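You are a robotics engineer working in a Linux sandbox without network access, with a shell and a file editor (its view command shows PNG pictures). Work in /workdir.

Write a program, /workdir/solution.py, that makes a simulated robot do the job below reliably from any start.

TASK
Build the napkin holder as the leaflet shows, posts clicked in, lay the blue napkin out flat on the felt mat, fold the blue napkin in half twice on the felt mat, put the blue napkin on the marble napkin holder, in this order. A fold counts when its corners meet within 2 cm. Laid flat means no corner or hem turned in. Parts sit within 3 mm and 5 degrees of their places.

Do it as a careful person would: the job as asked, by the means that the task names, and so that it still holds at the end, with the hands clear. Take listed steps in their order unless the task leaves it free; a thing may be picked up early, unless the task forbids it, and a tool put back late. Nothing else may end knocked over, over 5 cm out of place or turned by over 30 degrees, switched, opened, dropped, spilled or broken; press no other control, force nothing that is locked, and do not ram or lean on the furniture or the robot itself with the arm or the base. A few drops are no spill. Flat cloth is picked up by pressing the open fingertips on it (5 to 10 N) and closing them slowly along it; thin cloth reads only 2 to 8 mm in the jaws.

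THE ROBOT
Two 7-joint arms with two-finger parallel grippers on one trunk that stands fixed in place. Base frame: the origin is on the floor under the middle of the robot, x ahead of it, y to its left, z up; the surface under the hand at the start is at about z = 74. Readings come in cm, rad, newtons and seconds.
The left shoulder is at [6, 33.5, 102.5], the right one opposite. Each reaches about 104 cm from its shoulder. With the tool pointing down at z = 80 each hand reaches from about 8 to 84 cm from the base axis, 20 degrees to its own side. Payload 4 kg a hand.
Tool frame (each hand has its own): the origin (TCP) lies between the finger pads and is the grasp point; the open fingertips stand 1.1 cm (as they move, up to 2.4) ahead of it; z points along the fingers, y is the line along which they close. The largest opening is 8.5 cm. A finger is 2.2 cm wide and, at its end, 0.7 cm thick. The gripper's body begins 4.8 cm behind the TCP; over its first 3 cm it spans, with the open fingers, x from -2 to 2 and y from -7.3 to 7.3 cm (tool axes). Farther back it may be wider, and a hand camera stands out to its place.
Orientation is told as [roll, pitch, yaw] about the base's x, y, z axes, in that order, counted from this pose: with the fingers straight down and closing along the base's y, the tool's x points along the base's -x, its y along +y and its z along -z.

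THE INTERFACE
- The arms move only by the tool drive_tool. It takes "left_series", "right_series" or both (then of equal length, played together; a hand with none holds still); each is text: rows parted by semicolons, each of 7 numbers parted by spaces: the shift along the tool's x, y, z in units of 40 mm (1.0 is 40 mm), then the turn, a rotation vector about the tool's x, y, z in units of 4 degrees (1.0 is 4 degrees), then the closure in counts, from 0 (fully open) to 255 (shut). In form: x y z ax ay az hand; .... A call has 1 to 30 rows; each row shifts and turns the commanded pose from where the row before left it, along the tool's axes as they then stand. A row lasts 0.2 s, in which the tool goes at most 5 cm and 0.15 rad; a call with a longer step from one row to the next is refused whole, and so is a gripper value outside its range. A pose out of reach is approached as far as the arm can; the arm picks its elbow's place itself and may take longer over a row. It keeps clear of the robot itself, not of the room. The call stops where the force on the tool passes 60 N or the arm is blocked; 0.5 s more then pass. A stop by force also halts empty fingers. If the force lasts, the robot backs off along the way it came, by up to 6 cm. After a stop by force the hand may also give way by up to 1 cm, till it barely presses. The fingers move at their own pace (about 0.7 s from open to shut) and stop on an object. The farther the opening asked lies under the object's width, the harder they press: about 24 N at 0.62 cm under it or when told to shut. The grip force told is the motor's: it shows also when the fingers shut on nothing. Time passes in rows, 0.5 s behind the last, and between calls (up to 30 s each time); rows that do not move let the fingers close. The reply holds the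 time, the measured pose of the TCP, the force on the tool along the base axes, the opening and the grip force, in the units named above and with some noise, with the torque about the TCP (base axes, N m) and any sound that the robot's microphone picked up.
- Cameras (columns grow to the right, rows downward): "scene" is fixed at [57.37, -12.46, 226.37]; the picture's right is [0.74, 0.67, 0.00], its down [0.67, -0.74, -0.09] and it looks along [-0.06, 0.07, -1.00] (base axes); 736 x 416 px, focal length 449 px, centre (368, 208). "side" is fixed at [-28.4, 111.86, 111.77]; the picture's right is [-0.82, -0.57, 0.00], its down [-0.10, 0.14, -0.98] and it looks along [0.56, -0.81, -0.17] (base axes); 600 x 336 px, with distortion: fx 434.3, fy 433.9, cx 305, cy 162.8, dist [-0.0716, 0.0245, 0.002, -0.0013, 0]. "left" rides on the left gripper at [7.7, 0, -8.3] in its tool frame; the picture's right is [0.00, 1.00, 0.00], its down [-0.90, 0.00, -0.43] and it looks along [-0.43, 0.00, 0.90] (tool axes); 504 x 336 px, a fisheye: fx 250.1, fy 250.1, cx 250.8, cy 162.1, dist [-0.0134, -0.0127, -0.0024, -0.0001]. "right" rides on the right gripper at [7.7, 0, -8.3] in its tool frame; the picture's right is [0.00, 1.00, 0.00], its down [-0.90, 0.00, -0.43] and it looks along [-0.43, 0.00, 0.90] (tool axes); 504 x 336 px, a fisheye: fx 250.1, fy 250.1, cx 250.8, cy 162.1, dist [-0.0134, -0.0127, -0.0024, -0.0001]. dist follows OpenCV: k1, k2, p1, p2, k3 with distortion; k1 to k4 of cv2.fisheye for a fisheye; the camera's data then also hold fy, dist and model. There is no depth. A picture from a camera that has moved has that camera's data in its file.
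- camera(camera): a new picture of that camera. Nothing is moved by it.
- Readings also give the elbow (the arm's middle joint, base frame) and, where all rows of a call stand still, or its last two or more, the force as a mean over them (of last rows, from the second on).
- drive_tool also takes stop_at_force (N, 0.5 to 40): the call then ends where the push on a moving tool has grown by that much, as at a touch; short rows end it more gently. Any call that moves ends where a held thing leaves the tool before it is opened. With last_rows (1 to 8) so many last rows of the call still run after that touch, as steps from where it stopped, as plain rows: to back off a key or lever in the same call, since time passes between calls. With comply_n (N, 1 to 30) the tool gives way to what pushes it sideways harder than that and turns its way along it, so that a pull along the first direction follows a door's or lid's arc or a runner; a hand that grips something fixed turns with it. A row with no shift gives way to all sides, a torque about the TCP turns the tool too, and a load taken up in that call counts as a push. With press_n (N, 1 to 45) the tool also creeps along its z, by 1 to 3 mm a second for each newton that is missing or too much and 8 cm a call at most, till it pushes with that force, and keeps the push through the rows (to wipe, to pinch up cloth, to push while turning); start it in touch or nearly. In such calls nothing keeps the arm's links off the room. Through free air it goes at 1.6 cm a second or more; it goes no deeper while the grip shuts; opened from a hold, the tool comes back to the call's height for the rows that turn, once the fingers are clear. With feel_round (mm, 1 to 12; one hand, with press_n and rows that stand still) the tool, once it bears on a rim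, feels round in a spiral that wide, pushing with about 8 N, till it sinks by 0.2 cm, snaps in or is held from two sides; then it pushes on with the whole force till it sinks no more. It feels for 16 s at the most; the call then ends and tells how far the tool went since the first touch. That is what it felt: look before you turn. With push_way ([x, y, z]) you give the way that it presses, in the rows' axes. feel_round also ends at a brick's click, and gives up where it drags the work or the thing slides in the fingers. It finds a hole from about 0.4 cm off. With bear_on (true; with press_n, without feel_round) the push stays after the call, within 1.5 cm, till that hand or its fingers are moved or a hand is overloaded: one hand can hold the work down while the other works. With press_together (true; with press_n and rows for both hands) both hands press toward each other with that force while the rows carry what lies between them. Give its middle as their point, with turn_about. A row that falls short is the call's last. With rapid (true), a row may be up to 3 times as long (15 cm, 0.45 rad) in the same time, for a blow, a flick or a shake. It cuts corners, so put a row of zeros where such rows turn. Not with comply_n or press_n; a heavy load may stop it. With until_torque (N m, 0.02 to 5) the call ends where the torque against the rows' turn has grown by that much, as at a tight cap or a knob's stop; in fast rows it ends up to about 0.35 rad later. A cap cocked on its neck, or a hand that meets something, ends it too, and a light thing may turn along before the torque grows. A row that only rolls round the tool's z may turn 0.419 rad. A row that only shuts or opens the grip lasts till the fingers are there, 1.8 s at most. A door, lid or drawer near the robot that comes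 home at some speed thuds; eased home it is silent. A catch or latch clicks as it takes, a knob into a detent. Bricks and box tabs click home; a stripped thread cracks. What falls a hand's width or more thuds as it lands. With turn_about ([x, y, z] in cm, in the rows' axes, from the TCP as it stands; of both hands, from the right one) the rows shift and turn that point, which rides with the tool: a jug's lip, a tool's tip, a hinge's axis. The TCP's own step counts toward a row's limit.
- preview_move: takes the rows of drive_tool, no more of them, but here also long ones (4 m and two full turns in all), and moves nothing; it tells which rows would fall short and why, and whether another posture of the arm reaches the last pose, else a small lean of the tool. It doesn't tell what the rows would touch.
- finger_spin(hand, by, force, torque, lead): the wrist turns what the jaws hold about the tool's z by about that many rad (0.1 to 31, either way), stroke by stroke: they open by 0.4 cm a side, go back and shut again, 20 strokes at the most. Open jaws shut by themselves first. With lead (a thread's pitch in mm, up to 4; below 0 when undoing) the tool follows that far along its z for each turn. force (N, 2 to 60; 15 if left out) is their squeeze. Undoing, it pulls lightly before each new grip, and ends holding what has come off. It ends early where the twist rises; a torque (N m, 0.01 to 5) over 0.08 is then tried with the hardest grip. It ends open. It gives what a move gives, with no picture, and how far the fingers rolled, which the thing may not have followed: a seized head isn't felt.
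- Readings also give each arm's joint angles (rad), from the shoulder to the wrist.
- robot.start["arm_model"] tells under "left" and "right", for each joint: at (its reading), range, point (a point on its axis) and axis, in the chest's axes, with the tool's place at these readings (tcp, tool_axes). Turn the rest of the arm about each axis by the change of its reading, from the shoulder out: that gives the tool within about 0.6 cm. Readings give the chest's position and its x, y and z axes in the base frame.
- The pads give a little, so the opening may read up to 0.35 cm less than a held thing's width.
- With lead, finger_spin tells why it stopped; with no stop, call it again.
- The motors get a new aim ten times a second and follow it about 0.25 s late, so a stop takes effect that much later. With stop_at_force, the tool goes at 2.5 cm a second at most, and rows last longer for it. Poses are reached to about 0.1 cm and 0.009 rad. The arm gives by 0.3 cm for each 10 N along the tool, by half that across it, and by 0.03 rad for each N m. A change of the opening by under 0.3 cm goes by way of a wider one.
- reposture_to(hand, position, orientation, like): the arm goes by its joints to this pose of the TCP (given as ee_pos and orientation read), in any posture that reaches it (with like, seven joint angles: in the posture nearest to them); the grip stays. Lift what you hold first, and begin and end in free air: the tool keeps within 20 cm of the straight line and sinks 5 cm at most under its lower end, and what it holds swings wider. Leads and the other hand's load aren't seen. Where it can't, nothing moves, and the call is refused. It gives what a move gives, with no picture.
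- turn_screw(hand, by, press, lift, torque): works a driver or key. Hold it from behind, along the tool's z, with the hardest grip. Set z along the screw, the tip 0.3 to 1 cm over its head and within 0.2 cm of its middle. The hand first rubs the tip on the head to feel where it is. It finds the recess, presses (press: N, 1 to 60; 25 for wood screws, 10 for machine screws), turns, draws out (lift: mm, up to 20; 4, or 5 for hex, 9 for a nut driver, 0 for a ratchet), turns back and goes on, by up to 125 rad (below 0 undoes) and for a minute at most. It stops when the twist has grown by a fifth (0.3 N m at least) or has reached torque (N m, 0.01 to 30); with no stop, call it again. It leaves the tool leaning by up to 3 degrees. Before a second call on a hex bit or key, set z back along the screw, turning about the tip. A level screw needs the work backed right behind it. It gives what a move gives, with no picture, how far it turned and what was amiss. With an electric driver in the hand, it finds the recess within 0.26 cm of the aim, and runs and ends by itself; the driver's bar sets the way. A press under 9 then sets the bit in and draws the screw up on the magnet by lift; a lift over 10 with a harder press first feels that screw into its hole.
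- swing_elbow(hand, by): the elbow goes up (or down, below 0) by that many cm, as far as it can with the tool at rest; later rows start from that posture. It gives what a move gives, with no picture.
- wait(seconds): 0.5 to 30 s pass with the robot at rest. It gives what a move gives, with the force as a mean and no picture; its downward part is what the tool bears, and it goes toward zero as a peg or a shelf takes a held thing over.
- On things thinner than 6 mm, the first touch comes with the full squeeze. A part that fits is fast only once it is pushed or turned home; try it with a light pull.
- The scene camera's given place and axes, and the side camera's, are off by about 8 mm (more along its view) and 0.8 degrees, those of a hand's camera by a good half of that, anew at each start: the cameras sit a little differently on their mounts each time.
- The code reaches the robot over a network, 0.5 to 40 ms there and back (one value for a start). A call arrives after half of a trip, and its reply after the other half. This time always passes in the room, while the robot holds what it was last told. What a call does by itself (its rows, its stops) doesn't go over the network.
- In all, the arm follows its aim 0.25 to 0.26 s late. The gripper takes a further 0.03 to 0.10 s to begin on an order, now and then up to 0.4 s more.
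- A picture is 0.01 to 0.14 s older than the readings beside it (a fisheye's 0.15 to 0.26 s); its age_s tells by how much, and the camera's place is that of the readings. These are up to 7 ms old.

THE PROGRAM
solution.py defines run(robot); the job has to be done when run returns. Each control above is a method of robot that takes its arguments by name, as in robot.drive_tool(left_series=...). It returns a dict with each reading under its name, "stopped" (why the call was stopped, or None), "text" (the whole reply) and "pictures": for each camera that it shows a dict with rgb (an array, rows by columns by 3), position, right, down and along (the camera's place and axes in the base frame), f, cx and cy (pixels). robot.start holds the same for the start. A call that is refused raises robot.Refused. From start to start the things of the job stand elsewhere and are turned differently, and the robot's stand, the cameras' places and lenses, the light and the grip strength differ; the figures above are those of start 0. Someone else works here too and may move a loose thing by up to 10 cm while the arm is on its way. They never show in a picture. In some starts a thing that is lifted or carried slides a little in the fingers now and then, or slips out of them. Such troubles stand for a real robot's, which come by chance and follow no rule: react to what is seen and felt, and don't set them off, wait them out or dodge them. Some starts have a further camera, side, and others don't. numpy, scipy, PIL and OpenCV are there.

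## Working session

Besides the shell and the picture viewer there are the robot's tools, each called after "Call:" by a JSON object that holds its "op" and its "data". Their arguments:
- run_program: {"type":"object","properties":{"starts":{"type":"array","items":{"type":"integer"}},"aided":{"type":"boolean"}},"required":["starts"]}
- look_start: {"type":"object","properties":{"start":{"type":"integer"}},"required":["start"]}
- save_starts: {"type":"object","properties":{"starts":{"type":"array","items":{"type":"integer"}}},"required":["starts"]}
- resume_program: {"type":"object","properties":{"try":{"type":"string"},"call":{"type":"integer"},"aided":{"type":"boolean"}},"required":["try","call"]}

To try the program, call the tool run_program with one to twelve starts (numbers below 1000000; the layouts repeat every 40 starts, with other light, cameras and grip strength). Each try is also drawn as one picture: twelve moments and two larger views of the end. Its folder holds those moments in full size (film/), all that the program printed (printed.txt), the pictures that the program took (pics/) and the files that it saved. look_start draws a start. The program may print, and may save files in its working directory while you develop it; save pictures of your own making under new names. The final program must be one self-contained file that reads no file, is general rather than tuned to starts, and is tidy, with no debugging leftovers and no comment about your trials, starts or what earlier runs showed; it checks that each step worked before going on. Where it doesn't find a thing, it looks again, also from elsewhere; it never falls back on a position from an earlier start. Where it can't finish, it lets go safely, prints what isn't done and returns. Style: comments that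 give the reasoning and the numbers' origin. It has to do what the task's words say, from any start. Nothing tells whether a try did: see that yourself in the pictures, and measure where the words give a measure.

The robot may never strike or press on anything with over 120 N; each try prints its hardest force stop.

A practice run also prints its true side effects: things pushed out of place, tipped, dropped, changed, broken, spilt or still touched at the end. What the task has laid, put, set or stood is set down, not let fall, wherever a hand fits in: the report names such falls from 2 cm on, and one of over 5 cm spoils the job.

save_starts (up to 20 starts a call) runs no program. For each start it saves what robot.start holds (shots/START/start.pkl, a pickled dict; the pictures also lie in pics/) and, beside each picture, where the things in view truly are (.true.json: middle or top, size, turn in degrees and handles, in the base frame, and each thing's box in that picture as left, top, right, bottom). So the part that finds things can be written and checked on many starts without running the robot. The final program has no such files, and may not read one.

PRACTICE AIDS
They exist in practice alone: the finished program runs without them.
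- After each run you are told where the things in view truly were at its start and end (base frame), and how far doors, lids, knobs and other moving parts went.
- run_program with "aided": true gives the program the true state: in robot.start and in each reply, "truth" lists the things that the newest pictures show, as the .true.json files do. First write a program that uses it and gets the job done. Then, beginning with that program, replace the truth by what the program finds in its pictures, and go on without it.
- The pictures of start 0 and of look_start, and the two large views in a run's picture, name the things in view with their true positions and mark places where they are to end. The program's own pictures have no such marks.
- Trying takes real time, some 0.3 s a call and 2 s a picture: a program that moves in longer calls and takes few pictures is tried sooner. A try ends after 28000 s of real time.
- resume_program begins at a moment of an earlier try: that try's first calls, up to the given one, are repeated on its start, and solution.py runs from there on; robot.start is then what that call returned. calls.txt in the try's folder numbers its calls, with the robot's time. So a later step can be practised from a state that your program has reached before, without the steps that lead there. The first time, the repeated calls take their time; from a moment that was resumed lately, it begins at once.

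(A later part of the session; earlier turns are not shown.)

```bash
cd /workdir && cat src/60_spread.py
```

```text
# ---------------------------------------------------------------------------------------------
# Handling the napkin
# ---------------------------------------------------------------------------------------------

PINCH = 3.6  # opening from which flat cloth buckles up into a ridge that the jaws can hold
INSET = 3.4  # so far from the tip of a square corner, both open fingertips stand well on cloth
# The knuckles, the finger links and the camera's housing, in the tool's axes.
HAND_HULL = np.array([(x, y * side, z) for side in (-1, 1)
                      for x, y, z in ((-2, 7.3, -4.8), (2, 7.3, -4.8), (0, 4.5, -1), (10.5, 2.5, -7))])
Pinch = namedtuple("Pinch", "cost xy axes side")


class Cloth:
    """What the hands can do with cloth."""

    def __init__(self, bench):
        self.bench, self.arms, self.mat = bench, bench.arms, bench.mat
        self.side = {}  # for each hand that holds cloth: its camera's side, counted from the way the cloth runs
        self.inset = {}  # and how far from the corner it took hold

    def holds(self, hand):
        """Thin cloth reads 0.8 to 8 mm, empty jaws under 0.3 mm."""
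        return hand in self.side and 0.045 < self.arms.opening(hand) < 1.3

    def overview(self, hand, xy, z=116):
        """The napkin's outline, looked for from elsewhere too if it isn't seen whole at the given place."""
        bench, mat = self.bench, self.mat
        bench.rise(hand, 88)
        self.arms.straighten(hand, SWIVEL[hand], 0.6)
        for place in (xy, mat.place(2, 25 if hand == "left" else -5), mat.place(8, 5)):
            views = [bench.look_at(hand, at(place, MAT_Z), z, mat.yaw, 20 * DEG, 0)]
            outline = find_napkin(views, mat.place(2, 3), (32, 54), MAT_Z + 0.2)
            if outline and len(outline.cut):
                views.append(bench.look_at(hand, at((place + outline.cut.mean(0)) / 2, MAT_Z), z, mat.yaw, 20 * DEG))
                outline = find_napkin(views, mat.place(2, 3), (32, 54), MAT_Z + 0.2)
            if outline and outline.share > 0.08:
                note('OUTLINE', outline.share, mat.local(outline.box.middle), outline.size, outline.box.yaw / DEG, outline.dent, [round(c.angle / DEG) for c in outline.corners], napkin())  # DEV
                return outline
        raise Failed("the napkin was not found")

    def cramped(self, position, axes):
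        """How deep the hand would reach into the space of the holder's rails and posts."""
        points = position + HAND_HULL @ axes.T
        depth = np.c_[SOCKET_OFF + 1.6 - np.abs(self.bench.holder.local(points)), RAIL_SEATED_Z + 2 - points[:, 2]]
        return max(0.0, depth.min(1).max())

    def pinch_pose(self, hand, corner, goal, inset=INSET):
        """Where and how to pinch a corner: across its middle line, with both fingertips on cloth.

        `goal` is the place that the corner is to go to, and the heading of the cloth from it there.
        Where the arm's range or the holder forbid that pose, the hand turns from it and reaches in deeper.
        """
        turning = wrap(goal[1] - heading(corner.inward)) - outward(hand, goal[0]) + outward(hand, corner.xy)
        options = []
        for half in (0, math.pi):
            for off in np.array([0, 25, -25, 50, -50, 90]) * DEG:
                side = heading(corner.inward) + half + off
                xy = corner.xy + corner.inward * (inset + 0.7 * abs(math.sin(off)))
                pose = tips(at(xy, MAT_Z), level(hand, at(xy, MAT_Z), side))
                wound = wrap(side - outward(hand, xy))
                cost = (self.bench.trouble(hand, *pose) + 5 * self.cramped(*pose) + abs(off) + 0.1 * half
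                        + 4 * max(0, max(abs(wound), abs(wound + turning)) - 135 * DEG))
                options.append(Pinch(cost, xy, pose[1], half + off))
        return min(options, key=lambda option: option.cost)

    def close_look(self, hand, corner, goal):
        """The same corner seen from close by, or None if the napkin is no longer there."""
        floor = self.bench.floor(corner.xy)
        side = heading(self.pinch_pose(hand, corner, goal).axes[:, 0])
        self.bench.rise(hand, 86)
        view = self.bench.look_at(hand, at(corner.xy + corner.inward, floor), 88, side, 10 * DEG, 0)
        outline = find_napkin([view], corner.xy, 10, floor + 0.25)
        if outline is None:
            return None
        near = [other for other in outline.corners if norm(other.xy - corner.xy) < 2.5]
        if near:
            return min(near, key=lambda other: norm(other.xy - corner.xy))
        return corner if outline.covers(corner.xy + corner.inward * INSET)[0] else None

    def hover(self, spots, grip, height):
        """Bring the fingertips over {hand: (xy, axes)}, straight down for the last part."""
        floors = {hand: self.bench.floor(xy) for hand, (xy, _) in spots.items()}
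        for hand in spots:
            self.bench.rise(hand, floors[hand] + 6)
        for above, speed in ((6.0, 20), (height, 10)):
            self.arms.move({hand: tips(at(xy, floors[hand] + above), axes, grip)
                            for hand, (xy, axes) in spots.items()}, speed=speed)

    def pinch(self, spots, force=8, drift=np.zeros(3)):
        """Press the open fingertips on the cloth at {hand: (xy, axes)} and close them slowly.

        The hand moves by `drift` as they close, so that one finger can stay where it is.
        """
        arms = self.arms
        self.hover(spots, grip_for(PINCH), 1.6)
        for hand in spots:
            arms.shift(hand, -UP * 2.8, speed=3, stop_at_force=3)
        steps = np.r_[0, 0, np.linspace(0, 1, 9), 1]  # smaller steps would go by way of wider openings
        arms.play({hand: [(arms.aim[hand][0] + drift * k, arms.aim[hand][1], grip_for(PINCH * (1 - k))) for k in steps]
                   for hand in spots}, press_n=force)
        arms.move({hand: (arms.position(hand) + UP * 0.3, None) for hand in spots}, rest=2)
        note('PINCHED', {hand[0]: arms.opening(hand) for hand in spots})  # DEV

    def take_corners(self, corners, goals):
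        """Pinch {hand: corner}, again and deeper where the jaws stay empty. True if all hold cloth."""
        for deeper in (0.0, 0.7, 1.3):
            spots = {}
            for hand in [hand for hand in corners if not self.holds(hand)]:
                corner = self.close_look(hand, corners[hand], goals[hand])
                note('CORNER', hand, corner and (corner.xy.round(1).tolist(), round(heading(corner.inward) / DEG), round(corner.angle / DEG)), corner and corner_off(corner.xy))  # DEV
                if corner is None:
                    return False
                _, xy, axes, self.side[hand] = self.pinch_pose(hand, corner, goals[hand], INSET + deeper)
                spots[hand], self.inset[hand] = (xy, axes), norm(xy - corner.xy)
                self.arms.go(hand, *tips(at(xy, 84), axes, grip_for(PINCH)))
            self.pinch(spots)
            if all(map(self.holds, corners)):
                return True
        return False

    def fingertips(self, hand):
        position, axes = self.arms.pose(hand)
        return position + 2.45 * axes[:, 2]

    def runs(self, hand):
        """The heading in which the cloth runs from the hand that holds it."""
        axes = self.arms.aim[hand][1]
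        upright = turn(unit(np.cross(axes[:, 2], -UP)) * math.acos(np.clip(-axes[2, 2], -1, 1))) @ axes
        return heading(upright[:, 0]) - self.side[hand]

    def span(self):
        return norm((self.fingertips("left") - self.fingertips("right"))[:2])

    def follow(self, goals, speed, rest=0):
        """Move through goals with cloth in the hands; False if it is lost."""
        return self.arms.move(goals, speed=speed, rest=rest) and all(map(self.holds, goals[0]))

    def carry(self, ways, speed=15, rest=0):
        """The same for [{hand: (place of the fingertips, heading of the cloth from them)}]."""
        return self.follow([{hand: tips(position, easy(hand, position, runs + self.side[hand]))
                             for hand, (position, runs) in goal.items()} for goal in ways], speed, rest)

    def let_go(self):
        """Put down what the hands hold, open them and lift them off."""
        arms, mat = self.arms, self.mat
        hanging = [hand for hand in HANDS if self.holds(hand) and self.fingertips(hand)[2] > MAT_Z + 3]
        if len(hanging) == 1:
            hand, other = hanging[0], HANDS[hanging[0] == "left"]
            self.release([other])
            self.bench.park(other)
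            now, runs = self.fingertips(hand), self.runs(hand)
            high = max(now[2], 95) if mat.local(now)[0] > -15 and mat.local(now)[1] > -15 else 126  # clear of edge and rails
            self.carry([{hand: (position, runs)} for position in
                        (at(now, high), at(mat.place(0, 0), high), at(mat.place(0, 8), MAT_Z + 3))])
        elif hanging:
            middle = (self.fingertips("left") + self.fingertips("right")) / 2
            back = mat.place(*np.clip(mat.local(middle), (-5, 0), (5, 20))) - middle[:2]
            arms.move([{hand: (arms.aim[hand][0] + at(back, down), None) for hand in HANDS}
                       for down in (0, MAT_Z + 3 - middle[2])], speed=12)
        self.release(HANDS)

    def release(self, hands):
        """Open the hands that are shut and lift them off."""
        arms = self.arms
        hands = [hand for hand in hands if self.side.pop(hand, None) is not None]
        if hands:
            arms.move({hand: (None, None, grip_for(PINCH)) for hand in hands}, rest=1)
            self.lift_off(hands)

    def lift_off(self, hands):
        self.arms.move({hand: (self.bench.above(hand, self.arms.aim[hand][0][2] + 7), None) for hand in hands}, speed=12)


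# ---------------------------------------------------------------------------------------------
# Laying the napkin out
# ---------------------------------------------------------------------------------------------

class Track(Frame):
    """A way along which both hands draw the napkin down, from `first` to `last`.

    `handed` is 1 if the left hand goes on its left side, else -1.
    """

    def __init__(self, middle, yaw, first, last, handed):
        super().__init__(middle, yaw)
        self.first, self.last, self.handed = first, last, handed

    def hold(self, hand, ahead=0.0, span=EDGE, runs=135 * DEG):
        """Where a hand is on this way, and the heading of the cloth from it."""
        side = SIDE[hand] * self.handed
        return self.place(ahead, side * span / 2), self.yaw - side * runs


class Spreader(Cloth):
    """Hanging cloth sorts itself: its lowest tip is a true corner, and that trails when the cloth is
    drawn down over the table. So any grip gives one corner, the two grips together give its neighbour,
    and two neighbours open the whole napkin."""

    def __init__(self, bench):
        super().__init__(bench)
        mat = self.mat
        # Away from the robot, the napkin ends in the middle of the mat, after a few cm of drag. Toward
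        # the robot there is no room for that, so the near hem is turned and drawn to the left instead.
        self.forward = Track(mat.middle, mat.yaw, -21, 15.4, 1)
        self.leftward = Track(mat.middle, mat.yaw + math.pi / 2, -13, 27, -1)
        self.backward = Track(mat.place(0, 13), mat.yaw + math.pi, -20, 13, -1)

    def spread(self):
        """Work on the napkin till it lies flat on the mat; returns its outline."""
        bench, mat = self.bench, self.mat
        bench.park("right")
        outline, held_at, smoothed, stuck = self.overview("left", mat.place(0, 15)), [], 0, 0
        for _ in range(ROUNDS):
            if self.is_flat(outline):
                return outline
            hem = None
            try:
                if smoothed < 2 and self.nearly_flat(outline):
                    smoothed += 1
                    self.smooth(outline)
                else:
                    hem, smoothed = self.best_hem(outline, held_at) if stuck < 2 else None, 0
                    done = self.lay_by_hem(*hem) if hem else self.unravel(outline)
                    note('DONE', done, self.bench.robot.n)  # DEV
                    held_at = [self.fingertips(hand)[:2] for hand in HANDS] if done else []
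            except bench.robot.Refused:
                held_at = []
            self.let_go()
            bench.park("right")
            outline = self.overview("left", mat.place(-4, 2))
            stuck = stuck + 1 if hem and outline.share < 0.7 else 0
        raise Failed("the napkin does not lie flat")

    def is_flat(self, outline):
        """A corner turned in is blunt and shortens a diagonal; a hem turned in dents a side or takes from the area."""
        diagonal = min(norm(outline.end(1, side) - outline.end(-1, -side)) for side in (-1, 1))
        on_mat = np.all(np.abs(self.mat.local(outline.rim)) < MAT_HALF - 0.5)
        note('FLAT?', outline.share, diagonal, outline.dent, on_mat)  # DEV
        sharp = sum(75 * DEG < corner.angle < 103 * DEG for corner in outline.corners) == 4
        return on_mat and sharp and outline.share > 0.96 and diagonal > EDGE * math.sqrt(2) - 2.4 and outline.dent < 0.8

    def nearly_flat(self, outline):
        """Whether each corner lies open and within a short slide of its place."""
        for signs in itertools.product((-1, 1), repeat=2):
            end = outline.end(*signs)
            if norm(self.mat.local(end) - np.array(signs) * EDGE / 2) > 5.5 or not any(
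                    norm(corner.xy - end) < 1.5 and 55 * DEG < corner.angle < 112 * DEG for corner in outline.corners):
                return False
        return outline.share > 0.84

    def smooth(self, outline):
        """Slide the corners out to those of a true square with shut fingertips, which draws out the slack."""
        arms, mat = self.arms, self.mat
        off = mat.local(outline.box.middle)
        middle = np.clip(off, -1.0, 1.0)
        first = -1 if off[0] > 0 else 1  # pull the napkin toward the mat's middle rather than push it
        for ahead in (first, -first):
            if ahead != first:
                self.bench.park("right")
                outline = self.overview("left", mat.place(-4, 0))
            spots, slides = {}, {}
            for hand in HANDS:
                signs = np.array([ahead, SIDE[hand]])
                end = outline.end(*signs)
                xy = end + unit(outline.cells[np.linalg.norm(outline.cells - end, axis=1) < 5].mean(0) - end) * 2.8
                slides[hand] = at(mat.place(*(middle + signs * EDGE / 2)) - end, 0)
                spots[hand] = (xy, easy(hand, at(xy + slides[hand][:2] / 2, MAT_Z), mat.yaw + 60 * DEG))
            self.bench.rise("right", 92)
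            arms.move({hand: tips(at(xy, 88), axes, 255) for hand, (xy, axes) in spots.items()})
            self.hover(spots, 255, 1.5)
            for hand in HANDS:
                arms.shift(hand, -UP * 2.5, speed=3, stop_at_force=2)
            arms.move({hand: (arms.aim[hand][0] + slides[hand], None) for hand in HANDS}, speed=4, press_n=3)
            self.lift_off(HANDS)

    def best_hem(self, outline, held_at):
        """Two corners that look like the ends of one hem, by hand, and the track to lay them down on.

        Those last held are the least likely to lie open. The same face stays up on either track, so
        that the pinched corners don't roll over.
        """
        options = []
        for a, b in itertools.permutations(filter(self.can_pinch, outline.corners), 2):
            moving = left_of(unit(b.xy - a.xy))  # from the cloth across the hem; seen this way, a lies on the left
            if 27 < norm(b.xy - a.xy) < 39.5 and np.mean((outline.cells - a.xy) @ moving > 2) < 0.06:
                track = self.forward if abs(wrap(heading(moving) - self.mat.yaw)) < 112 * DEG else self.leftward
                corners = dict(zip(HANDS, (a, b)[::track.handed]))
                cost = abs(norm(b.xy - a.xy) - EDGE + 1) / 4
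                for hand, corner in corners.items():
                    cost += (abs(corner.angle - 90 * DEG) / (20 * DEG) + 0.6 * any(norm(corner.xy - xy) < 7 for xy in held_at)
                             + 0.5 * self.pinch_pose(hand, corner, track.hold(hand)).cost)
                options.append((cost, corners, track))
        return min(options, key=lambda option: option[0])[1:] if options and outline.share > 0.46 else None

    def can_pinch(self, corner):
        """Whether both fingers find a level table under this corner: a finger jams on the mat's edge."""
        spot = corner.xy + corner.inward * INSET
        ahead, left = self.mat.local(spot)
        floors = {self.bench.floor(spot + left_of(corner.inward) * k * 2.3 + corner.inward * j)
                  for k in (-1, 1) for j in (-1, 1)}
        return len(floors) == 1 and -19.5 < ahead < 24 and -20 < left < 48.5

    def unravel(self, outline):
        """From any heap to a napkin laid down by two neighbouring corners."""
        mat, bench = self.mat, self.bench
        ends = [corner for corner in outline.corners if self.can_pinch(corner) and corner.angle < 115 * DEG]
        corner = max(ends, key=lambda corner: norm(corner.xy - outline.middle), default=None)
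        corner = corner or Corner(outline.middle, -mat.left, math.pi)
        for tries_left in (2, 1, 0):
            if not (self.take_corners({"left": corner}, {"left": (mat.place(0, 15), mat.yaw - math.pi / 2)})
                    and self.lay_by_one()):
                return False
            outline = self.overview("right", mat.place(-5, 8), 108)
            held = self.fingertips("left")[:2]
            corner = outline.tip(unit(outline.middle - held))
            span = norm(corner.xy - held) - INSET
            note('SINGLE', span, corner.angle / DEG, corner_off(corner.xy), corner_off(held))  # DEV
            if self.can_pinch(corner) and (span > 34 and 60 * DEG < corner.angle < 110 * DEG or not tries_left):
                break
            self.release(["left"])
            bench.park("right")
        else:
            return False
        if not self.take_corners({"right": corner}, {"right": self.forward.hold("right")}):
            return False
        # The farthest that a corner of a square can hang below a chord that starts at its neighbour.
        if not self.draw_down(self.backward, self.span() - 1, min(EDGE ** 2 / (self.span() + 3), EDGE - 2), 90 * DEG):
            return False
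        self.release(["left"])
        corner = self.overview("left", mat.place(0, 18), 108).tip(mat.ahead)
        # Two layers may lie there; set well inside the hems, the fingers take the upper one alone.
        return (self.take_corners({"left": corner}, {"left": self.forward.hold("left")})
                and self.lay_out(self.forward))

    def lay_by_one(self):
        """Let the napkin hang from the left hand and draw it out to the left, with 14 cm of drag."""
        mat, runs = self.mat, self.mat.yaw - math.pi / 2
        ahead = max(-6.0, 50 - mat.middle[0])
        up = [at(self.fingertips("left"), 98), at(mat.place(ahead, 12), 124), at(mat.place(ahead, -15), 127)]
        down = [at(mat.place(ahead, left), MAT_Z + height) for left, height in ((-2, 47), (14, 35), (45, 3.5), (49, 1.5))]
        return (self.carry([{"left": (position, runs)} for position in up], speed=20, rest=3)
                and self.carry([{"left": (position, runs)} for position in down]))

    def draw_down(self, track, span, hang, runs):
        """Lift the napkin between both hands till it hangs free, and lay it down along a track."""
        def both(frame, ahead, height, span):
            holds = {hand: frame.hold(hand, ahead, span, runs) for hand in HANDS}
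            return {hand: (at(xy, MAT_Z + height), cloth) for hand, (xy, cloth) in holds.items()}

        now = {hand: self.fingertips(hand)[:2] for hand in HANDS}
        middle = (now["left"] + now["right"]) / 2
        turned = wrap(heading((now["left"] - now["right"]) * track.handed) - math.pi / 2 - track.yaw)
        slack = min(self.span(), span) - 2
        lift = {hand: (at(now[hand] + unit(middle - now[hand]), MAT_Z + 10), self.runs(hand)) for hand in HANDS}
        # It swings round over the middle of the mat, away from the leaflet and the rails.
        over = self.mat.place(*np.clip(self.mat.local(middle), (-6, 4), (2, 20)))
        up = [both(Track(place, track.yaw + turned * k, 0, 0, track.handed), 0, hang * height, slack)
              for place, k, height in (((middle + over) / 2, 0.8, 0.6), (over, 0.4, 0.9), (over, 0.0, 1.05))]
        up.append(both(track, track.first, hang + 2.5, span))
        travel = min(hang, track.last - track.first - 1)
        down = [both(track, track.first + travel * k, hang * (1 - k) + 0.7, span) for k in (0, 0.25, 0.5, 0.75, 1)]
        return (all(map(self.holds, HANDS)) and self.carry([lift] + up, rest=3)
                and self.carry(down + [both(track, track.last, 0.7, span)], speed=12))

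    def lay_by_hem(self, corners, track):
        self.bench.rise("left", 90)
        return self.take_corners(corners, {hand: track.hold(hand) for hand in HANDS}) and self.lay_out(track)

    def lay_out(self, track):
        """The pinches gather some cloth, and a hem pulled tighter than this slips out of them."""
        span = min(self.span() + 1.5, EDGE - sum(self.inset.values()) / math.sqrt(2) - 0.2)
        note('LAY', round(track.yaw / DEG), self.span(), span)  # DEV
        return self.draw_down(track, span, EDGE - 3, 135 * DEG)
```

```bash
cd /workdir && cat src/37_outline.py src/40_work.py src/30_vision.py
```

```text
# ---------------------------------------------------------------------------------------------
# Finding the napkin
# ---------------------------------------------------------------------------------------------

EDGE = 36.6  # the napkin's edge, measured lying flat
Corner = namedtuple("Corner", "xy inward angle")


class Outline:
    """The napkin's outline as seen from straight above."""

    def __init__(self, grid, mask, unseen):
        self.grid, self.mask = grid, mask
        self.cells = grid.place(np.argwhere(mask))
        self.middle = self.cells.mean(0)
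        self.share = len(self.cells) * grid.step ** 2 / EDGE ** 2  # of the flat napkin's area
        rim = max(cv2.findContours(mask.astype(np.uint8), cv2.RETR_EXTERNAL, cv2.CHAIN_APPROX_NONE)[0], key=len)
        rim = ndimage.gaussian_filter1d(grid.place(rim[:, 0, ::-1]), 1.5, axis=0, mode="wrap")
        run = np.r_[0, np.cumsum(np.linalg.norm(np.diff(rim, axis=0), axis=1))]
        self.rim = np.stack([np.interp(np.arange(0, run[-1], 0.1), run, rim[:, k]) for k in (0, 1)], axis=1)
        self.cut = self.rim[grid.sample(ndimage.binary_dilation(unseen, iterations=3), self.rim) > 0.5]

    def covers(self, xy):
        return self.grid.sample(self.mask, np.atleast_2d(xy)) > 0.5

    @cached_property
    def corners(self):
        """Where the rim turns outward sharply, judged over 4 cm to either side."""
        before, after = (np.roll(self.rim, k, axis=0) - self.rim for k in (40, -40))
        before, after = (v / np.maximum(np.linalg.norm(v, axis=1, keepdims=True), 1e-9) for v in (before, after))
        angle = np.arccos(np.clip((before * after).sum(1), -1, 1))
        inward = before + after
        inward /= np.maximum(np.linalg.norm(inward, axis=1, keepdims=True), 1e-9)
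        angle[~self.covers(self.rim + inward * 1.2)] = math.pi
        sharpest = (angle == ndimage.minimum_filter1d(angle, 61, mode="wrap")) & (angle < 135 * DEG)
        return [Corner(self.rim[k], inward[k], angle[k]) for k in np.flatnonzero(sharpest)]

    @cached_property
    def box(self):
        """The smallest rectangle round the outline, turned less than 45 degrees from the base's axes."""
        middle, _, degrees = cv2.minAreaRect(self.rim.astype(np.float32))
        return Frame(middle, wrap(degrees * DEG, math.pi / 2))

    @cached_property
    def size(self):
        return np.ptp(self.box.local(self.rim), axis=0)

    def end(self, ahead, left):
        """The point of the rim that reaches farthest into one corner of that rectangle."""
        return self.rim[np.argmax(self.box.local(self.rim) @ (ahead, left))]

    def nearest(self, xy):
        return self.rim[np.argmin(np.linalg.norm(self.rim - xy, axis=1))]

    @cached_property
    def dent(self):
        """How far the rim strays from straight lines between its four ends."""
        ends = [self.end(*signs) for signs in ((1, 1), (-1, 1), (-1, -1), (1, -1))]
        inside = [(self.rim - a) @ left_of(unit(b - a)) for a, b in zip(ends, ends[1:] + ends[:1])]
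        return float(np.abs(np.min(inside, axis=0)).max())

    def tip(self, direction):
        """The corner that stands out farthest in a direction."""
        end = self.rim[np.argmax(self.rim @ direction)]
        near = [corner for corner in self.corners if norm(corner.xy - end) < 3]
        if near:
            return min(near, key=lambda corner: norm(corner.xy - end))
        return Corner(end, unit(self.cells[np.linalg.norm(self.cells - end, axis=1) < 5].mean(0) - end), 150 * DEG)


def find_napkin(views, near, half, z):
    """The outline of the largest blue patch on the level z, or None."""
    grid = Grid(near, half, 0.15 if np.max(half) > 15 else 0.08)
    flats = [view.flatten(view.blue, grid, z) for view in views]
    least = np.min([np.where(known, flat, 9) for flat, known in flats], axis=0)
    blue = grid.blur(np.where(least > 8, 0, np.clip(least, 0, 1)), 0.12) > 0.5
    labels, count = ndimage.label(ndimage.binary_opening(blue, iterations=1))
    if count == 0:
        return None
    mask = ndimage.binary_fill_holes(labels == 1 + np.argmax(np.bincount(labels.ravel())[1:]))
    return Outline(grid, mask, least > 8) if mask.sum() * grid.step ** 2 > 6 else None


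# ---------------------------------------------------------------------------------------------
# Looking
# ---------------------------------------------------------------------------------------------

SIDE = {"left": 1, "right": -1}
PARKED = {"left": np.array([38.0, 44.0, 106.0]), "right": np.array([30.0, -34.0, 104.0])}
SWIVEL = {"left": 0.0, "right": 0.25}  # the third joint with the elbow up; the right one keeps off the wall
SIGHT = unit([-0.27, 0.0, 0.96])  # in the tool's axes: the middle of what the fingers leave free


class Bench:
    """The arms and their cameras, and what is known of the table."""

    def __init__(self, robot):
        self.robot, self.arms = robot, Arms(robot)
        self.mount = {hand: np.zeros(6) for hand in HANDS}
        self.balance = {hand: np.ones(3) for hand in HANDS}
        self.mat = self.holder = None

    def look(self, hand):
        """A picture with the arm at rest; it is up to 0.26 s old and the arm as much behind its aim."""
        self.arms.wait(0.5)
        note('LOOK', sys._getframe(1).f_code.co_name.replace('look_at', sys._getframe(2).f_code.co_name), self.robot.n + 1)  # DEV
        picture = self.robot.camera(camera=hand)["pictures"][hand]
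        return View(picture, self.arms.pose(hand), self.arms.opening(hand), self.mount[hand], self.balance[hand])

    def trouble(self, hand, position, axes):
        """The arm's strain, plus how far its wrist would come into the strip before the wall."""
        wrist = position - HAND_LENGTH * axes[:, 2]
        limit = self.mat.middle[1] - 46 if self.mat else -40
        return strain(hand, position, axes) + 3 * max(0, limit - wrist[1])

    def look_at(self, hand, point, z, side, lean=0.0, grip=None):
        """Look at a point with the TCP at the height z, leaning more where the arm's range asks for it."""
        poses = []
        for away, extra in itertools.product((0, 15, 30), (0, 10, -10, 20, -20, 30)):
            axes = tilt(tool(side, lean + extra * DEG), way(outward(hand, point)), away * DEG)
            camera, sight = axes @ CAMERA_IN_TOOL, axes @ SIGHT
            poses.append((at(point - camera - sight * (point[2] - z - camera[2]) / sight[2], z), axes))
        self.arms.go(hand, *min(poses, key=lambda pose: self.trouble(hand, *pose)), grip)
        return self.look(hand)

    def above(self, hand, z):
        """The place over the hand at a height, drawn toward the shoulder where the arm is too short for it."""
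        position, axes = self.arms.aim[hand]
        short = max(0.0, arm_shape(hand, at(position, z), axes)[0] - 71)
        return at(position[:2] - way(outward(hand, position)) * short * 1.2, z)

    def rise(self, hand, z):
        if self.arms.aim[hand][0][2] < z - 0.1:
            self.arms.go(hand, self.above(hand, z), speed=15)

    def park(self, hand):
        """Take a hand out of the way. Moves near the shoulder let the elbow wander, so it is set up again."""
        self.rise(hand, 92)
        self.arms.straighten(hand, SWIVEL[hand], 0.5)
        self.arms.go(hand, PARKED[hand], tool(0), 0)

    def get_ready(self):
        """Bring both arms into the elbow-up posture that the moves are planned for."""
        arms = self.arms
        homes = {"left": np.array([45.0, 24.0, 106.0]), "right": np.array([45.0, -14.0, 106.0])}
        arms.move({hand: (home, turn(UP * (outward(hand, home) - outward(hand, arms.position(hand))))
                          @ arms.pose(hand)[1], 0) for hand, home in homes.items()})
        arms.move({hand: (home, tool(0, 20 * DEG)) for hand, home in homes.items()})
        for hand in HANDS:
            arms.straighten(hand, SWIVEL[hand])
        self.park("left")

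    def survey(self):
        """Find the mat, true the right camera on it, and find the mat again and the marble base."""
        for x, y, z in ((54, -5, 114), (60, -15, 112), (48, 5, 112), (54, -5, 100)):
            view = self.look_at("right", at((x, y), MAT_Z), z, 0, 10 * DEG)
            self.mat = find_mat(view.rebalanced(felt_balance([view], (x, y))))
            if self.mat:
                break
        else:
            raise Failed("the felt mat was not found")
        self.true_camera("right")
        view = self.look_at("right", at(self.mat.place(3, 0), MAT_Z), 117, self.mat.yaw, 20 * DEG)
        self.mat = find_mat(view) or self.mat
        note('MAT', self.mat.middle, self.mat.yaw / DEG, truth('felt mat', 'top'))  # DEV
        self.find_base()

    def true_camera(self, hand):
        for shift in ((0, 0), (-5, 4), (-5, -4)):
            middle = at(self.mat.place(*shift), MAT_Z)
            views = [self.look_at(hand, middle, z, -SIDE[hand] * side * DEG, lean * DEG)
                     for side, z, lean in ((-60, 96, 0), (0, 86, 20), (70, 86, 0), (140, 92, 10))]
            self.balance[hand] = felt_balance(views, middle)
            self.mount[hand], misfit = calibrate([view.rebalanced(self.balance[hand]) for view in views], middle)
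            note('CAL', hand, self.mount[hand][:3], self.mount[hand][3:] / DEG, misfit * 100)  # DEV
            self.robot.keep[hand] = (self.mount[hand], self.balance[hand])  # DEV
            if misfit < 0.04:
                return

    def find_base(self):
        """Look for the marble base where it was last seen, then beside the mat."""
        places = [self.holder.middle] if self.holder else []
        places += [self.mat.place(0, -33), self.mat.place(-8, -40), self.mat.place(6, -25), self.mat.place(0, 0)]
        self.rise("right", 92)
        for place in places:
            holder = find_holder(self.look_at("right", at(place, MARBLE_Z), 104, 0, 10 * DEG))
            if holder:
                self.holder = holder
                note('HOLDER', holder.middle, holder.yaw / DEG, truth('marble napkin holder', 'top'))  # DEV
                return
        raise Failed("the marble base was not found")

    def floor(self, xy):
        """The height of what a thing at this place lies on."""
        if np.all(np.abs(self.holder.local(xy)) < MARBLE_HALF):
            return MARBLE_Z
        return MAT_Z if np.all(np.abs(self.mat.local(xy)) < MAT_HALF) else TABLE_Z


# ---------------------------------------------------------------------------------------------
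# Cameras
# ---------------------------------------------------------------------------------------------

CAMERA_IN_TOOL = np.array([7.7, 0.0, -8.3])


def tip_ahead(opening):
    """How far the fingertips stand ahead of the TCP (felt by touching the table)."""
    return float(np.interp(opening, [0.0, 3.0, 4.5, 6.5, 8.5], [2.45, 2.45, 2.25, 1.8, 1.1]))


class Grid:
    """A level raster over the table: rows run along x, columns along y."""

    def __init__(self, middle, half, step):
        half = np.broadcast_to(half, 2)
        self.low, self.step = np.asarray(middle[:2], float) - half, step
        self.shape = tuple(int(2 * h / step) + 1 for h in half)

    def points(self):
        return self.place(np.indices(self.shape).transpose(1, 2, 0))

    def place(self, cell):
        return self.low + np.asarray(cell) * self.step

    def cell(self, xy):
        return (np.asarray(xy)[..., :2] - self.low) / self.step

    def sample(self, image, xy):
        cell = self.cell(xy)
        return ndimage.map_coordinates(image.astype(np.float32), [cell[..., 0], cell[..., 1]], order=1)

    def blur(self, image, sigma):
        return cv2.GaussianBlur(image.astype(np.float32), (0, 0), sigma / self.step)


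class View:
    """One picture of a hand camera, with the geometry that belongs to it."""

    def __init__(self, picture, pose, opening, mount=np.zeros(6), balance=np.ones(3)):
        self.picture, self.pose, self.opening = picture, pose, opening
        self.rgb = picture["rgb"].astype(np.float32) * np.float32(balance)
        self.focal = np.array([picture["f"], picture.get("fy", picture["f"])])
        self.centre = np.array([picture["cx"], picture["cy"]])
        self.dist = np.array(picture["dist"], float)
        self.remount(mount)
        self.clear = self._clear_pixels()

    def rebalanced(self, balance):
        return View(self.picture, self.pose, self.opening, self.mount, balance)

    def remount(self, mount):
        """Apply the camera's error on its mount: a shift and a turn in the camera's own axes."""
        self.mount = mount
        axes = np.array([self.picture[k] for k in ("right", "down", "along")], float).T
        self.origin = np.array(self.picture["position"], float) + axes @ mount[:3]
        self.axes = axes @ turn(mount[3:])

    def _spread(self, angle):
        k, square = self.dist, angle * angle
        return 1 + square * (k[0] + square * (k[1] + square * (k[2] + square * k[3])))

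    def project(self, points):
        local = (np.asarray(points, float) - self.origin) @ self.axes
        side = np.maximum(np.hypot(local[..., 0], local[..., 1]), 1e-9)
        angle = np.minimum(np.arctan2(side, local[..., 2]), 1.5)
        return local[..., :2] * (angle * self._spread(angle) / side)[..., None] * self.focal + self.centre

    def ray(self, pixels):
        flat = (np.asarray(pixels, float) - self.centre) / self.focal
        radius = np.maximum(np.linalg.norm(flat, axis=-1), 1e-9)
        angle = radius
        for _ in range(6):
            angle = radius / self._spread(angle)
        return np.concatenate([flat * (np.sin(angle) / radius)[..., None], np.cos(angle)[..., None]], -1) @ self.axes.T

    def on_plane(self, pixels, z):
        ray = self.ray(pixels)
        return (self.origin + ray * ((z - self.origin[2]) / ray[..., 2])[..., None])[..., :2]

    def _clear_pixels(self):
        """The pixels inside the lens's circle that the hand's own fingers leave free."""
        clear = np.zeros(self.rgb.shape[:2], np.uint8)
        cv2.circle(clear, tuple(int(c) for c in self.centre), int(0.99 * self.focal[0]), 1, -1)
        gap, tip = self.opening / 2, tip_ahead(self.opening)
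        pad = [(1.3, gap - 0.15, tip + 0.2), (1.3, gap + 1.0, tip + 0.2), (1.3, gap + 1.9, tip - 1.8),
               (1.3, gap - 0.15, tip - 4.0), (1.3, gap + 2.1, tip - 4.0)]
        links = [(1.9, gap - 0.3, tip - 3.4), (1.9, gap + 3.0, tip - 3.2), (2.0, 7.4, tip - 5.0),
                 (2.0, 7.4, -8.5), (2.0, 0.6, -8.5)]
        for part in (pad, links):
            for side in (-1, 1):
                corners = np.array([(x * front, y * side, z) for x, y, z in part for front in (-1, 1)])
                pixels = self.project(self.pose[0] + corners @ self.pose[1].T)
                cv2.fillConvexPoly(clear, cv2.convexHull(np.round(pixels).astype(np.int32)), 0)
        clear[-16:] = 0  # the gripper's body
        return clear

    def flatten(self, image, grid, z):
        """An image of this view as seen from straight above on the level z, and where it is known."""
        points = grid.points()
        pixels = self.project(np.dstack([points, np.full(grid.shape, z)])).astype(np.float32)
        flat = cv2.remap(image, pixels[..., 0], pixels[..., 1], cv2.INTER_LINEAR, borderMode=cv2.BORDER_REPLICATE)
        return flat, cv2.remap(self.clear, pixels[..., 0], pixels[..., 1], cv2.INTER_NEAREST) > 0

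    @cached_property
    def brass(self):
        """Yellowness: 1 on brass, lit or not, 0 on grey things and on the red-brown wood."""
        red, green, blue = self.rgb.transpose(2, 0, 1)
        return np.clip((1.5 * green - blue - 0.5 * red) / (0.1 * (red + green + blue) + 8) - 0.15, 0, 1)

    @cached_property
    def blue(self):
        """Blueness: over 0.5 on the napkin, in its shadows too."""
        red, green, blue = cv2.GaussianBlur(self.rgb, (0, 0), 0.5).transpose(2, 0, 1)
        return np.clip((blue - 0.7 * red - 0.3 * green - 2) / (0.16 * (red + green + blue) + 10), -1, 2)


def peak(score):
    """The highest place of a score map, between its cells, and its value."""
    cell = np.array(np.unravel_index(np.argmax(score), score.shape))
    place = cell.astype(float)
    for axis in (0, 1):
        if 0 < cell[axis] < score.shape[axis] - 1:
            step = np.eye(2, dtype=int)[axis]
            before, here, after = score[tuple(cell - step)], score[tuple(cell)], score[tuple(cell + step)]
            place[axis] += 0.5 * (after - before) / max(2 * here - before - after, 1e-9)
    return place, float(score[tuple(cell)])


def calibrate(views, middle):
    """The camera's error on its mount, from views of the felt with the hand turned and raised.

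    The felt's speckle lies on a known level, so a patch must land on the same spot in all views.
    Returns the mount error and the median misfit that is left.
    """
    grid, mount, patch = Grid(middle, 19.0, 0.1), np.zeros(6), 16
    misfit = math.inf
    for search in (18, 4):
        flats = []
        for view in views:
            view.remount(mount)
            grey, known = view.flatten(view.rgb.mean(2), grid, MAT_Z)
            other = view.flatten(np.maximum(view.brass, view.blue), grid, MAT_Z)[0] > 0.35
            speckle = grid.blur(grey, 0.08) - grid.blur(grey, 0.4)
            flats.append((speckle, ndimage.minimum_filter(known & ~other, 2 * patch + 9, mode="constant")))
        pairs, reach = [], patch + search
        for a in range(len(views)):
            for b in range(a):
                places = []
                for i in range(reach, grid.shape[0] - reach, 20):
                    for j in range(reach, grid.shape[1] - reach, 20):
                        if flats[a][1][i, j] and flats[b][1][i, j]:
                            found, score = peak(cv2.matchTemplate(
                                flats[b][0][i - reach:i + reach + 1, j - reach:j + reach + 1],
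                                flats[a][0][i - patch:i + patch + 1, j - patch:j + patch + 1], cv2.TM_CCOEFF_NORMED))
                            if score > 0.45:
                                places.append([at(grid.place(c), MAT_Z) for c in ((i, j), found + (i, j) - search)])
                if len(places) > 5:
                    places = np.array(places)
                    pairs.append((views[a], views[a].project(places[:, 0]), views[b], views[b].project(places[:, 1])))
        if len(pairs) < 3:
            return np.zeros(6), math.inf

        def gaps(trial):
            for view in views:
                view.remount(trial)
            apart = [one.on_plane(p, MAT_Z) - two.on_plane(q, MAT_Z) for one, p, two, q in pairs]
            return np.r_[np.concatenate(apart).ravel(), trial / np.repeat([0.5, 0.01], 3) * 0.03]

        fit = least_squares(gaps, mount, loss="soft_l1", f_scale=0.04, x_scale=np.repeat([1.0, 0.03], 3))
        mount, misfit = fit.x, float(np.median(np.abs(fit.fun)))
    for view in views:
        view.remount(mount)
    return mount, misfit


def felt_balance(views, middle):
    """Gains that make the felt a neutral grey, so that colours mean the same in any light."""
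    grid = Grid(middle, 17.0, 0.5)
    colours = []
    for view in views:
        flat, known = view.flatten(view.picture["rgb"], grid, MAT_Z)
        colours.append(flat[known])
    colour = np.median(np.concatenate(colours), axis=0)
    return colour.mean() / colour
```

```bash
cd /workdir && ls runs | tail -30 | tr '\n' ' '; ls runs/052_start3; cut -c1-260 runs/052_start3/log.txt | head -40; cat dev/tp.py dev/ap.py dev/n.sh
```

```text
039_start1 040_start1 041_start1 041_start19 041_start6 042_start1 042_start13 042_start20 043_start0 043_start20 043_start3 043_start6 044_start6 045_start0 045_start1 045_start11 045_start12 045_start17 045_start21 045_start3 045_start5 045_start7 045_start9 046_start3 047_start3 048_start3 049_start3 050_start3 051_start3 052_start3 calls.txt
film
film.png
log.txt
pics
pics.pkl
printed.txt
solution.py
## MAT [47.81, 1.98] -0.10
## HOLDER [43.39, -34.9] -0.24
1 587.6 (1) wait {'seconds': 0.5} | L [43.83, 12.45, 93.94] [0.0, 19.9, 179.9] F[0.4, 0.0, 0.2] o8.46/0 e20,143 q0.9,-0.1,0.6,-0.4 | R [29.88, -33.84, 103.82] [-0.2, 0.0, -179.9] F[-0.7, -0.2, 0.1] o8.54/0 e-35,144 q0.3,0.0,1.3,-0.0 
## LOOK main 2
2 pic#0 left ([[43.2, 21.2, 74.7], [43.3, 20.8, 74.6], [43.3, 20.3, 75.5], [43.6, 20.9, 75.0]], 0.26)
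3 pic#1 scene ([[43.2, 21.2, 74.7], [43.3, 20.8, 74.6], [43.3, 20.3, 75.5], [43.6, 20.9, 75.0]], 0.26)
## START T[[43.2, 21.2, 74.7], [43.3, 20.8, 74.6], [43.3, 20.3, 75.5], [43.6, 20.9, 75.0]] 0.26 gaps[0.4, 0.5, 0.6, 0.8, 1.0, 1.2]
4 590.7 (4) repos  | L [43.86, 12.45, 93.94] [0.1, 19.7, 179.9] F[0.4, -0.6, 0.5] o8.46/0 e27,143 q0.0,0.3,0.6,-0.9 
5 593.2 (6) drive  | L [37.89, 44.13, 106.0] [-0.2, 0.4, 179.9] F[0.0, -0.3, -0.3] o8.46/0 e34,145 q0.3,-0.0,1.3,0.4 
6 596.5 (9) drive  | R [53.04, 3.81, 82.93] [-2.7, 0.0, -177.0] F[0.0, 0.5, 0.5] o3.64/0 e-14,130 q0.0,-0.1,1.0,-0.5 
7 597.6 (11) drive  | R [53.08, 3.82, 78.65] [-2.8, 0.0, -177.1] F[0.1, 0.6, -0.9] o3.64/0 e-13,128 q0.0,-0.1,0.9,-0.5 
8 599.2 (14) drive {'stop_at_force': 3} | R [53.05, 3.9, 76.92] [-2.9, 0.1, -177.0] F[0.5, -0.4, 1.2] o3.64/0 e-13,127 q0.0,-0.1,0.9,-0.5 stopped in row 5 (right hand): FORCE
9 602.1 (27) drive {'press_n': 5} | R [53.18, 5.34, 77.09] [-3.1, 0.2, -177.2] F[-0.8, -2.2, 5.0] o0.72/4 e-12,127 q0.0,-0.1,0.9,-0.5 
10 603.2 (31) drive  | R [52.95, 5.41, 77.22] [-3.1, 0.2, -177.3] F[0.1, 0.6, 0.0] o0.21/22 e-12,127 q0.0,-0.1,0.9,-0.6 
## PINCHED {'r': 0.21}
11 pic#2 left ([[43.2, 21.2, 74.7], [43.3, 20.8, 74.6], [43.3, 19.7, 75.3], [43.7, 20.9, 75.0]], 0.24)
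12 pic#3 right ([[43.2, 21.2, 74.7], [43.3, 20.8, 74.6], [43.3, 19.7, 75.3], [43.7, 20.9, 75.0]], 0.24)
13 pic#4 scene ([[43.2, 21.2, 74.7], [43.3, 20.8, 74.6], [43.3, 19.7, 75.3], [43.7, 20.9, 75.0]], 0.24)
## CLAMPED T[[43.2, 21.2, 74.7], [43.3, 20.8, 74.6], [43.3, 19.7, 75.3], [43.7, 20.9, 75.0]] 0.24 gaps[0.4, 0.6, 0.7, 1.3, 1.3, 1.6]
14 607.8 (56) drive  | R [43.29, -10.73, 78.22] [0.1, 0.1, 155.1] F[0.8, 0.3, -0.7] o0.21/22 e-18,135 q0.2,-0.2,0.6,-0.8 
15 pic#5 left ([[43.7, 9.8, 74.7], [43.4, 9.6, 74.6], [41.4, 6.7, 75.3], [44.3, 9.1, 75.0]], 0.27)
16 pic#6 right ([[43.7, 9.8, 74.7], [43.4, 9.6, 74.6], [41.4, 6.7, 75.3], [44.3, 9.1, 75.0]], 0.27)
17 pic#7 scene ([[43.7, 9.8, 74.7], [43.4, 9.6, 74.6], [41.4, 6.7, 75.3], [44.3, 9.1, 75.0]], 0.27)
## DRAGGED T[[43.7, 9.8, 74.7], [43.4, 9.6, 74.6], [41.4, 6.7, 75.3], [44.3, 9.1, 75.0]] 0.27 gaps[0.4, 1.0, 1.1, 3.6, 3.8, 3.9]
18 614.6 (99) drive  | R [43.18, -39.73, 79.44] [18.4, 0.1, 178.6] F[-0.1, 0.2, 0.9] o0.21/22 e-25,137 q0.4,0.2,0.5,-0.3 
19 615.3 (102) drive  | R [43.18, -39.73, 79.44] [18.3, 0.1, 178.6] F[0.4, 0.3, -0.6] o0.21/22 e-25,137 q0.4,0.2,0.5,-0.3 
20 pic#8 left ([[35.7, -21.4, 76.0], [35.8, -21.5, 75.9], [34.6, -25.3, 76.5], [37.0, -21.5, 76.2]], 0.26)
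21 pic#9 right ([[35.7, -21.4, 76.0], [35.8, -21.5, 75.9], [34.6, -25.3, 76.5], [37.0, -21.5, 76.2]], 0.26)
22 pic#10 scene ([[35.7, -21.4, 76.0], [35.8, -21.5, 75.9], [34.6, -25.3, 76.5], [37.0, -21.5, 76.2]], 0.26)
## DOWN3 T[[35.7, -21.4, 76.0], [35.8, -21.5, 75.9], [34.6, -25.3, 76.5], [37.0, -21.5, 76.2]] 0.26 gaps[0.2, 1.2, 1.3, 4.0, 4.1, 4.5]
23 616.5 (110) drive  | R [43.19, -40.33, 79.41] [18.3, 0.1, 178.5] F[0.0, -0.1, -0.3] o1.88/0 e-26,137 q0.4,0.2,0.5,-0.3 
24 618.4 (112) drive  | R [43.28, -37.81, 88.45] [18.3, 0.2, 178.6] F[-0.5, 0.0, 0.1] o1.88/0 e-27,141 q0.4,0.2,0.8,-0.3 
25 619.4 (113) drive  | R [43.21, -37.82, 92.1] [18.3, 0.2, 178.6] F[0.1, 0.4, 0.2] o1.88/0 e-28,142 q0.4,0.3,0.9,-0.2 
26 620.7 (115) drive  | R [36.57, -34.65, 95.95] [0.3, 19.9, -180.0] F[0.5, 0.4, 0.4] o8.50/0 e-36,144 q0.4,0.1,0.6,-0.0 
27 621.7 (116) wait {'seconds': 0.5} | L [37.9, 44.07, 105.97] [-0.3, 0.4, 179.8] F[0.1, 0.1, -0.2] o8.52/0 e34,145 q0.3,-0.0,1.3,0.4 | R [36.58, -34.64, 95.94] [0.3, 19.7, 180.0] F[0.4, 0.3, -0.4] o8.50/0 e-35,144 q0.4,0.1,0.6,-0.0 
## LOOK put_on_holder 28
28 pic#11 right ([[35.7, -21.4, 76.0], [35.8, -21.5, 75.9], [34.6, -25.2, 76.5], [37.0, -21.5, 76.2]], 0.27)
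## PUT 28 0.26 [-0.09, 2.7] [18.6, 19.89] -5.60 0.93 T[[35.7, -21.4, 76.0], [35.8, -21.5, 75.9], [34.6, -25.2, 76.5], [37.0, -21.5, 76.2]] 0.27 gaps[0.2, 1.2, 1.3, 3.9, 4.0, 4.4]
import sys,time; sys.path.insert(0,'/workdir')
from dev.ld import *
for f in sorted(glob.glob('/workdir/src/[1-8]*.py')): exec(open(f).read())
def mk(p):
    s=p['state'];h=p['cam']; m,b=p['keep'].get(h,(np.zeros(6),np.ones(3)))
    return View(p['pic'],(np.array(s[h+'_ee_pos']),Rotation.from_euler('xyz',s[h+'_orientation']).as_matrix()@FINGERS_DOWN),s[h+'_opening'],m,b)
def T(p,name): return [t for t in p['truth'] if t['name']==name]
def r(v,n=2): return None if v is None else np.round(v,n).tolist()
def pics(pattern,tag):
    for d in sorted(glob.glob('runs/'+pattern)):
        for p in tagged(d):
            if p['tag']==tag: p['d']=d[5:]; yield p
def draw(v,bodies,im=None,k=2):
    im=cv2.resize(v.rgb.clip(0,255).astype(np.uint8),None,fx=k,fy=k,interpolation=cv2.INTER_CUBIC) if im is None else im
    m=np.zeros(im.shape[:2],np.uint8)
    for b in bodies: cv2.fillConvexPoly(m,cv2.convexHull(np.round((v.project(b)+.5)*k-.5).astype(np.int32)),1)
    cv2.drawContours(im,cv2.findContours(m,cv2.RETR_LIST,cv2.CHAIN_APPROX_NONE)[0],-1,(255,0,255),1)
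    return im
import sys
exec(open('dev/tp.py').read())
allpics('runs/'+sys.argv[1],cols=int(sys.argv[2]) if len(sys.argv)>2 else 3,scale=float(sys.argv[3]) if len(sys.argv)>3 else 1.0)
#!/bin/bash
# n.sh RUNPREFIX [grep] [width]: the notes of runs
cd /workdir; for d in runs/$1*; do echo "== $d"; grep -E "^## |leant|blocked|out of reach|left the tool|pop|thud|Error|Failed" $d/log.txt | grep -v -e LOOK | sed -E 's/^([0-9]+ [0-9.]+).*q[-0-9.,]+/\1/; s/^## //' | grep -E "${2:-.}" | cut -c1-${3:-120}; done
```

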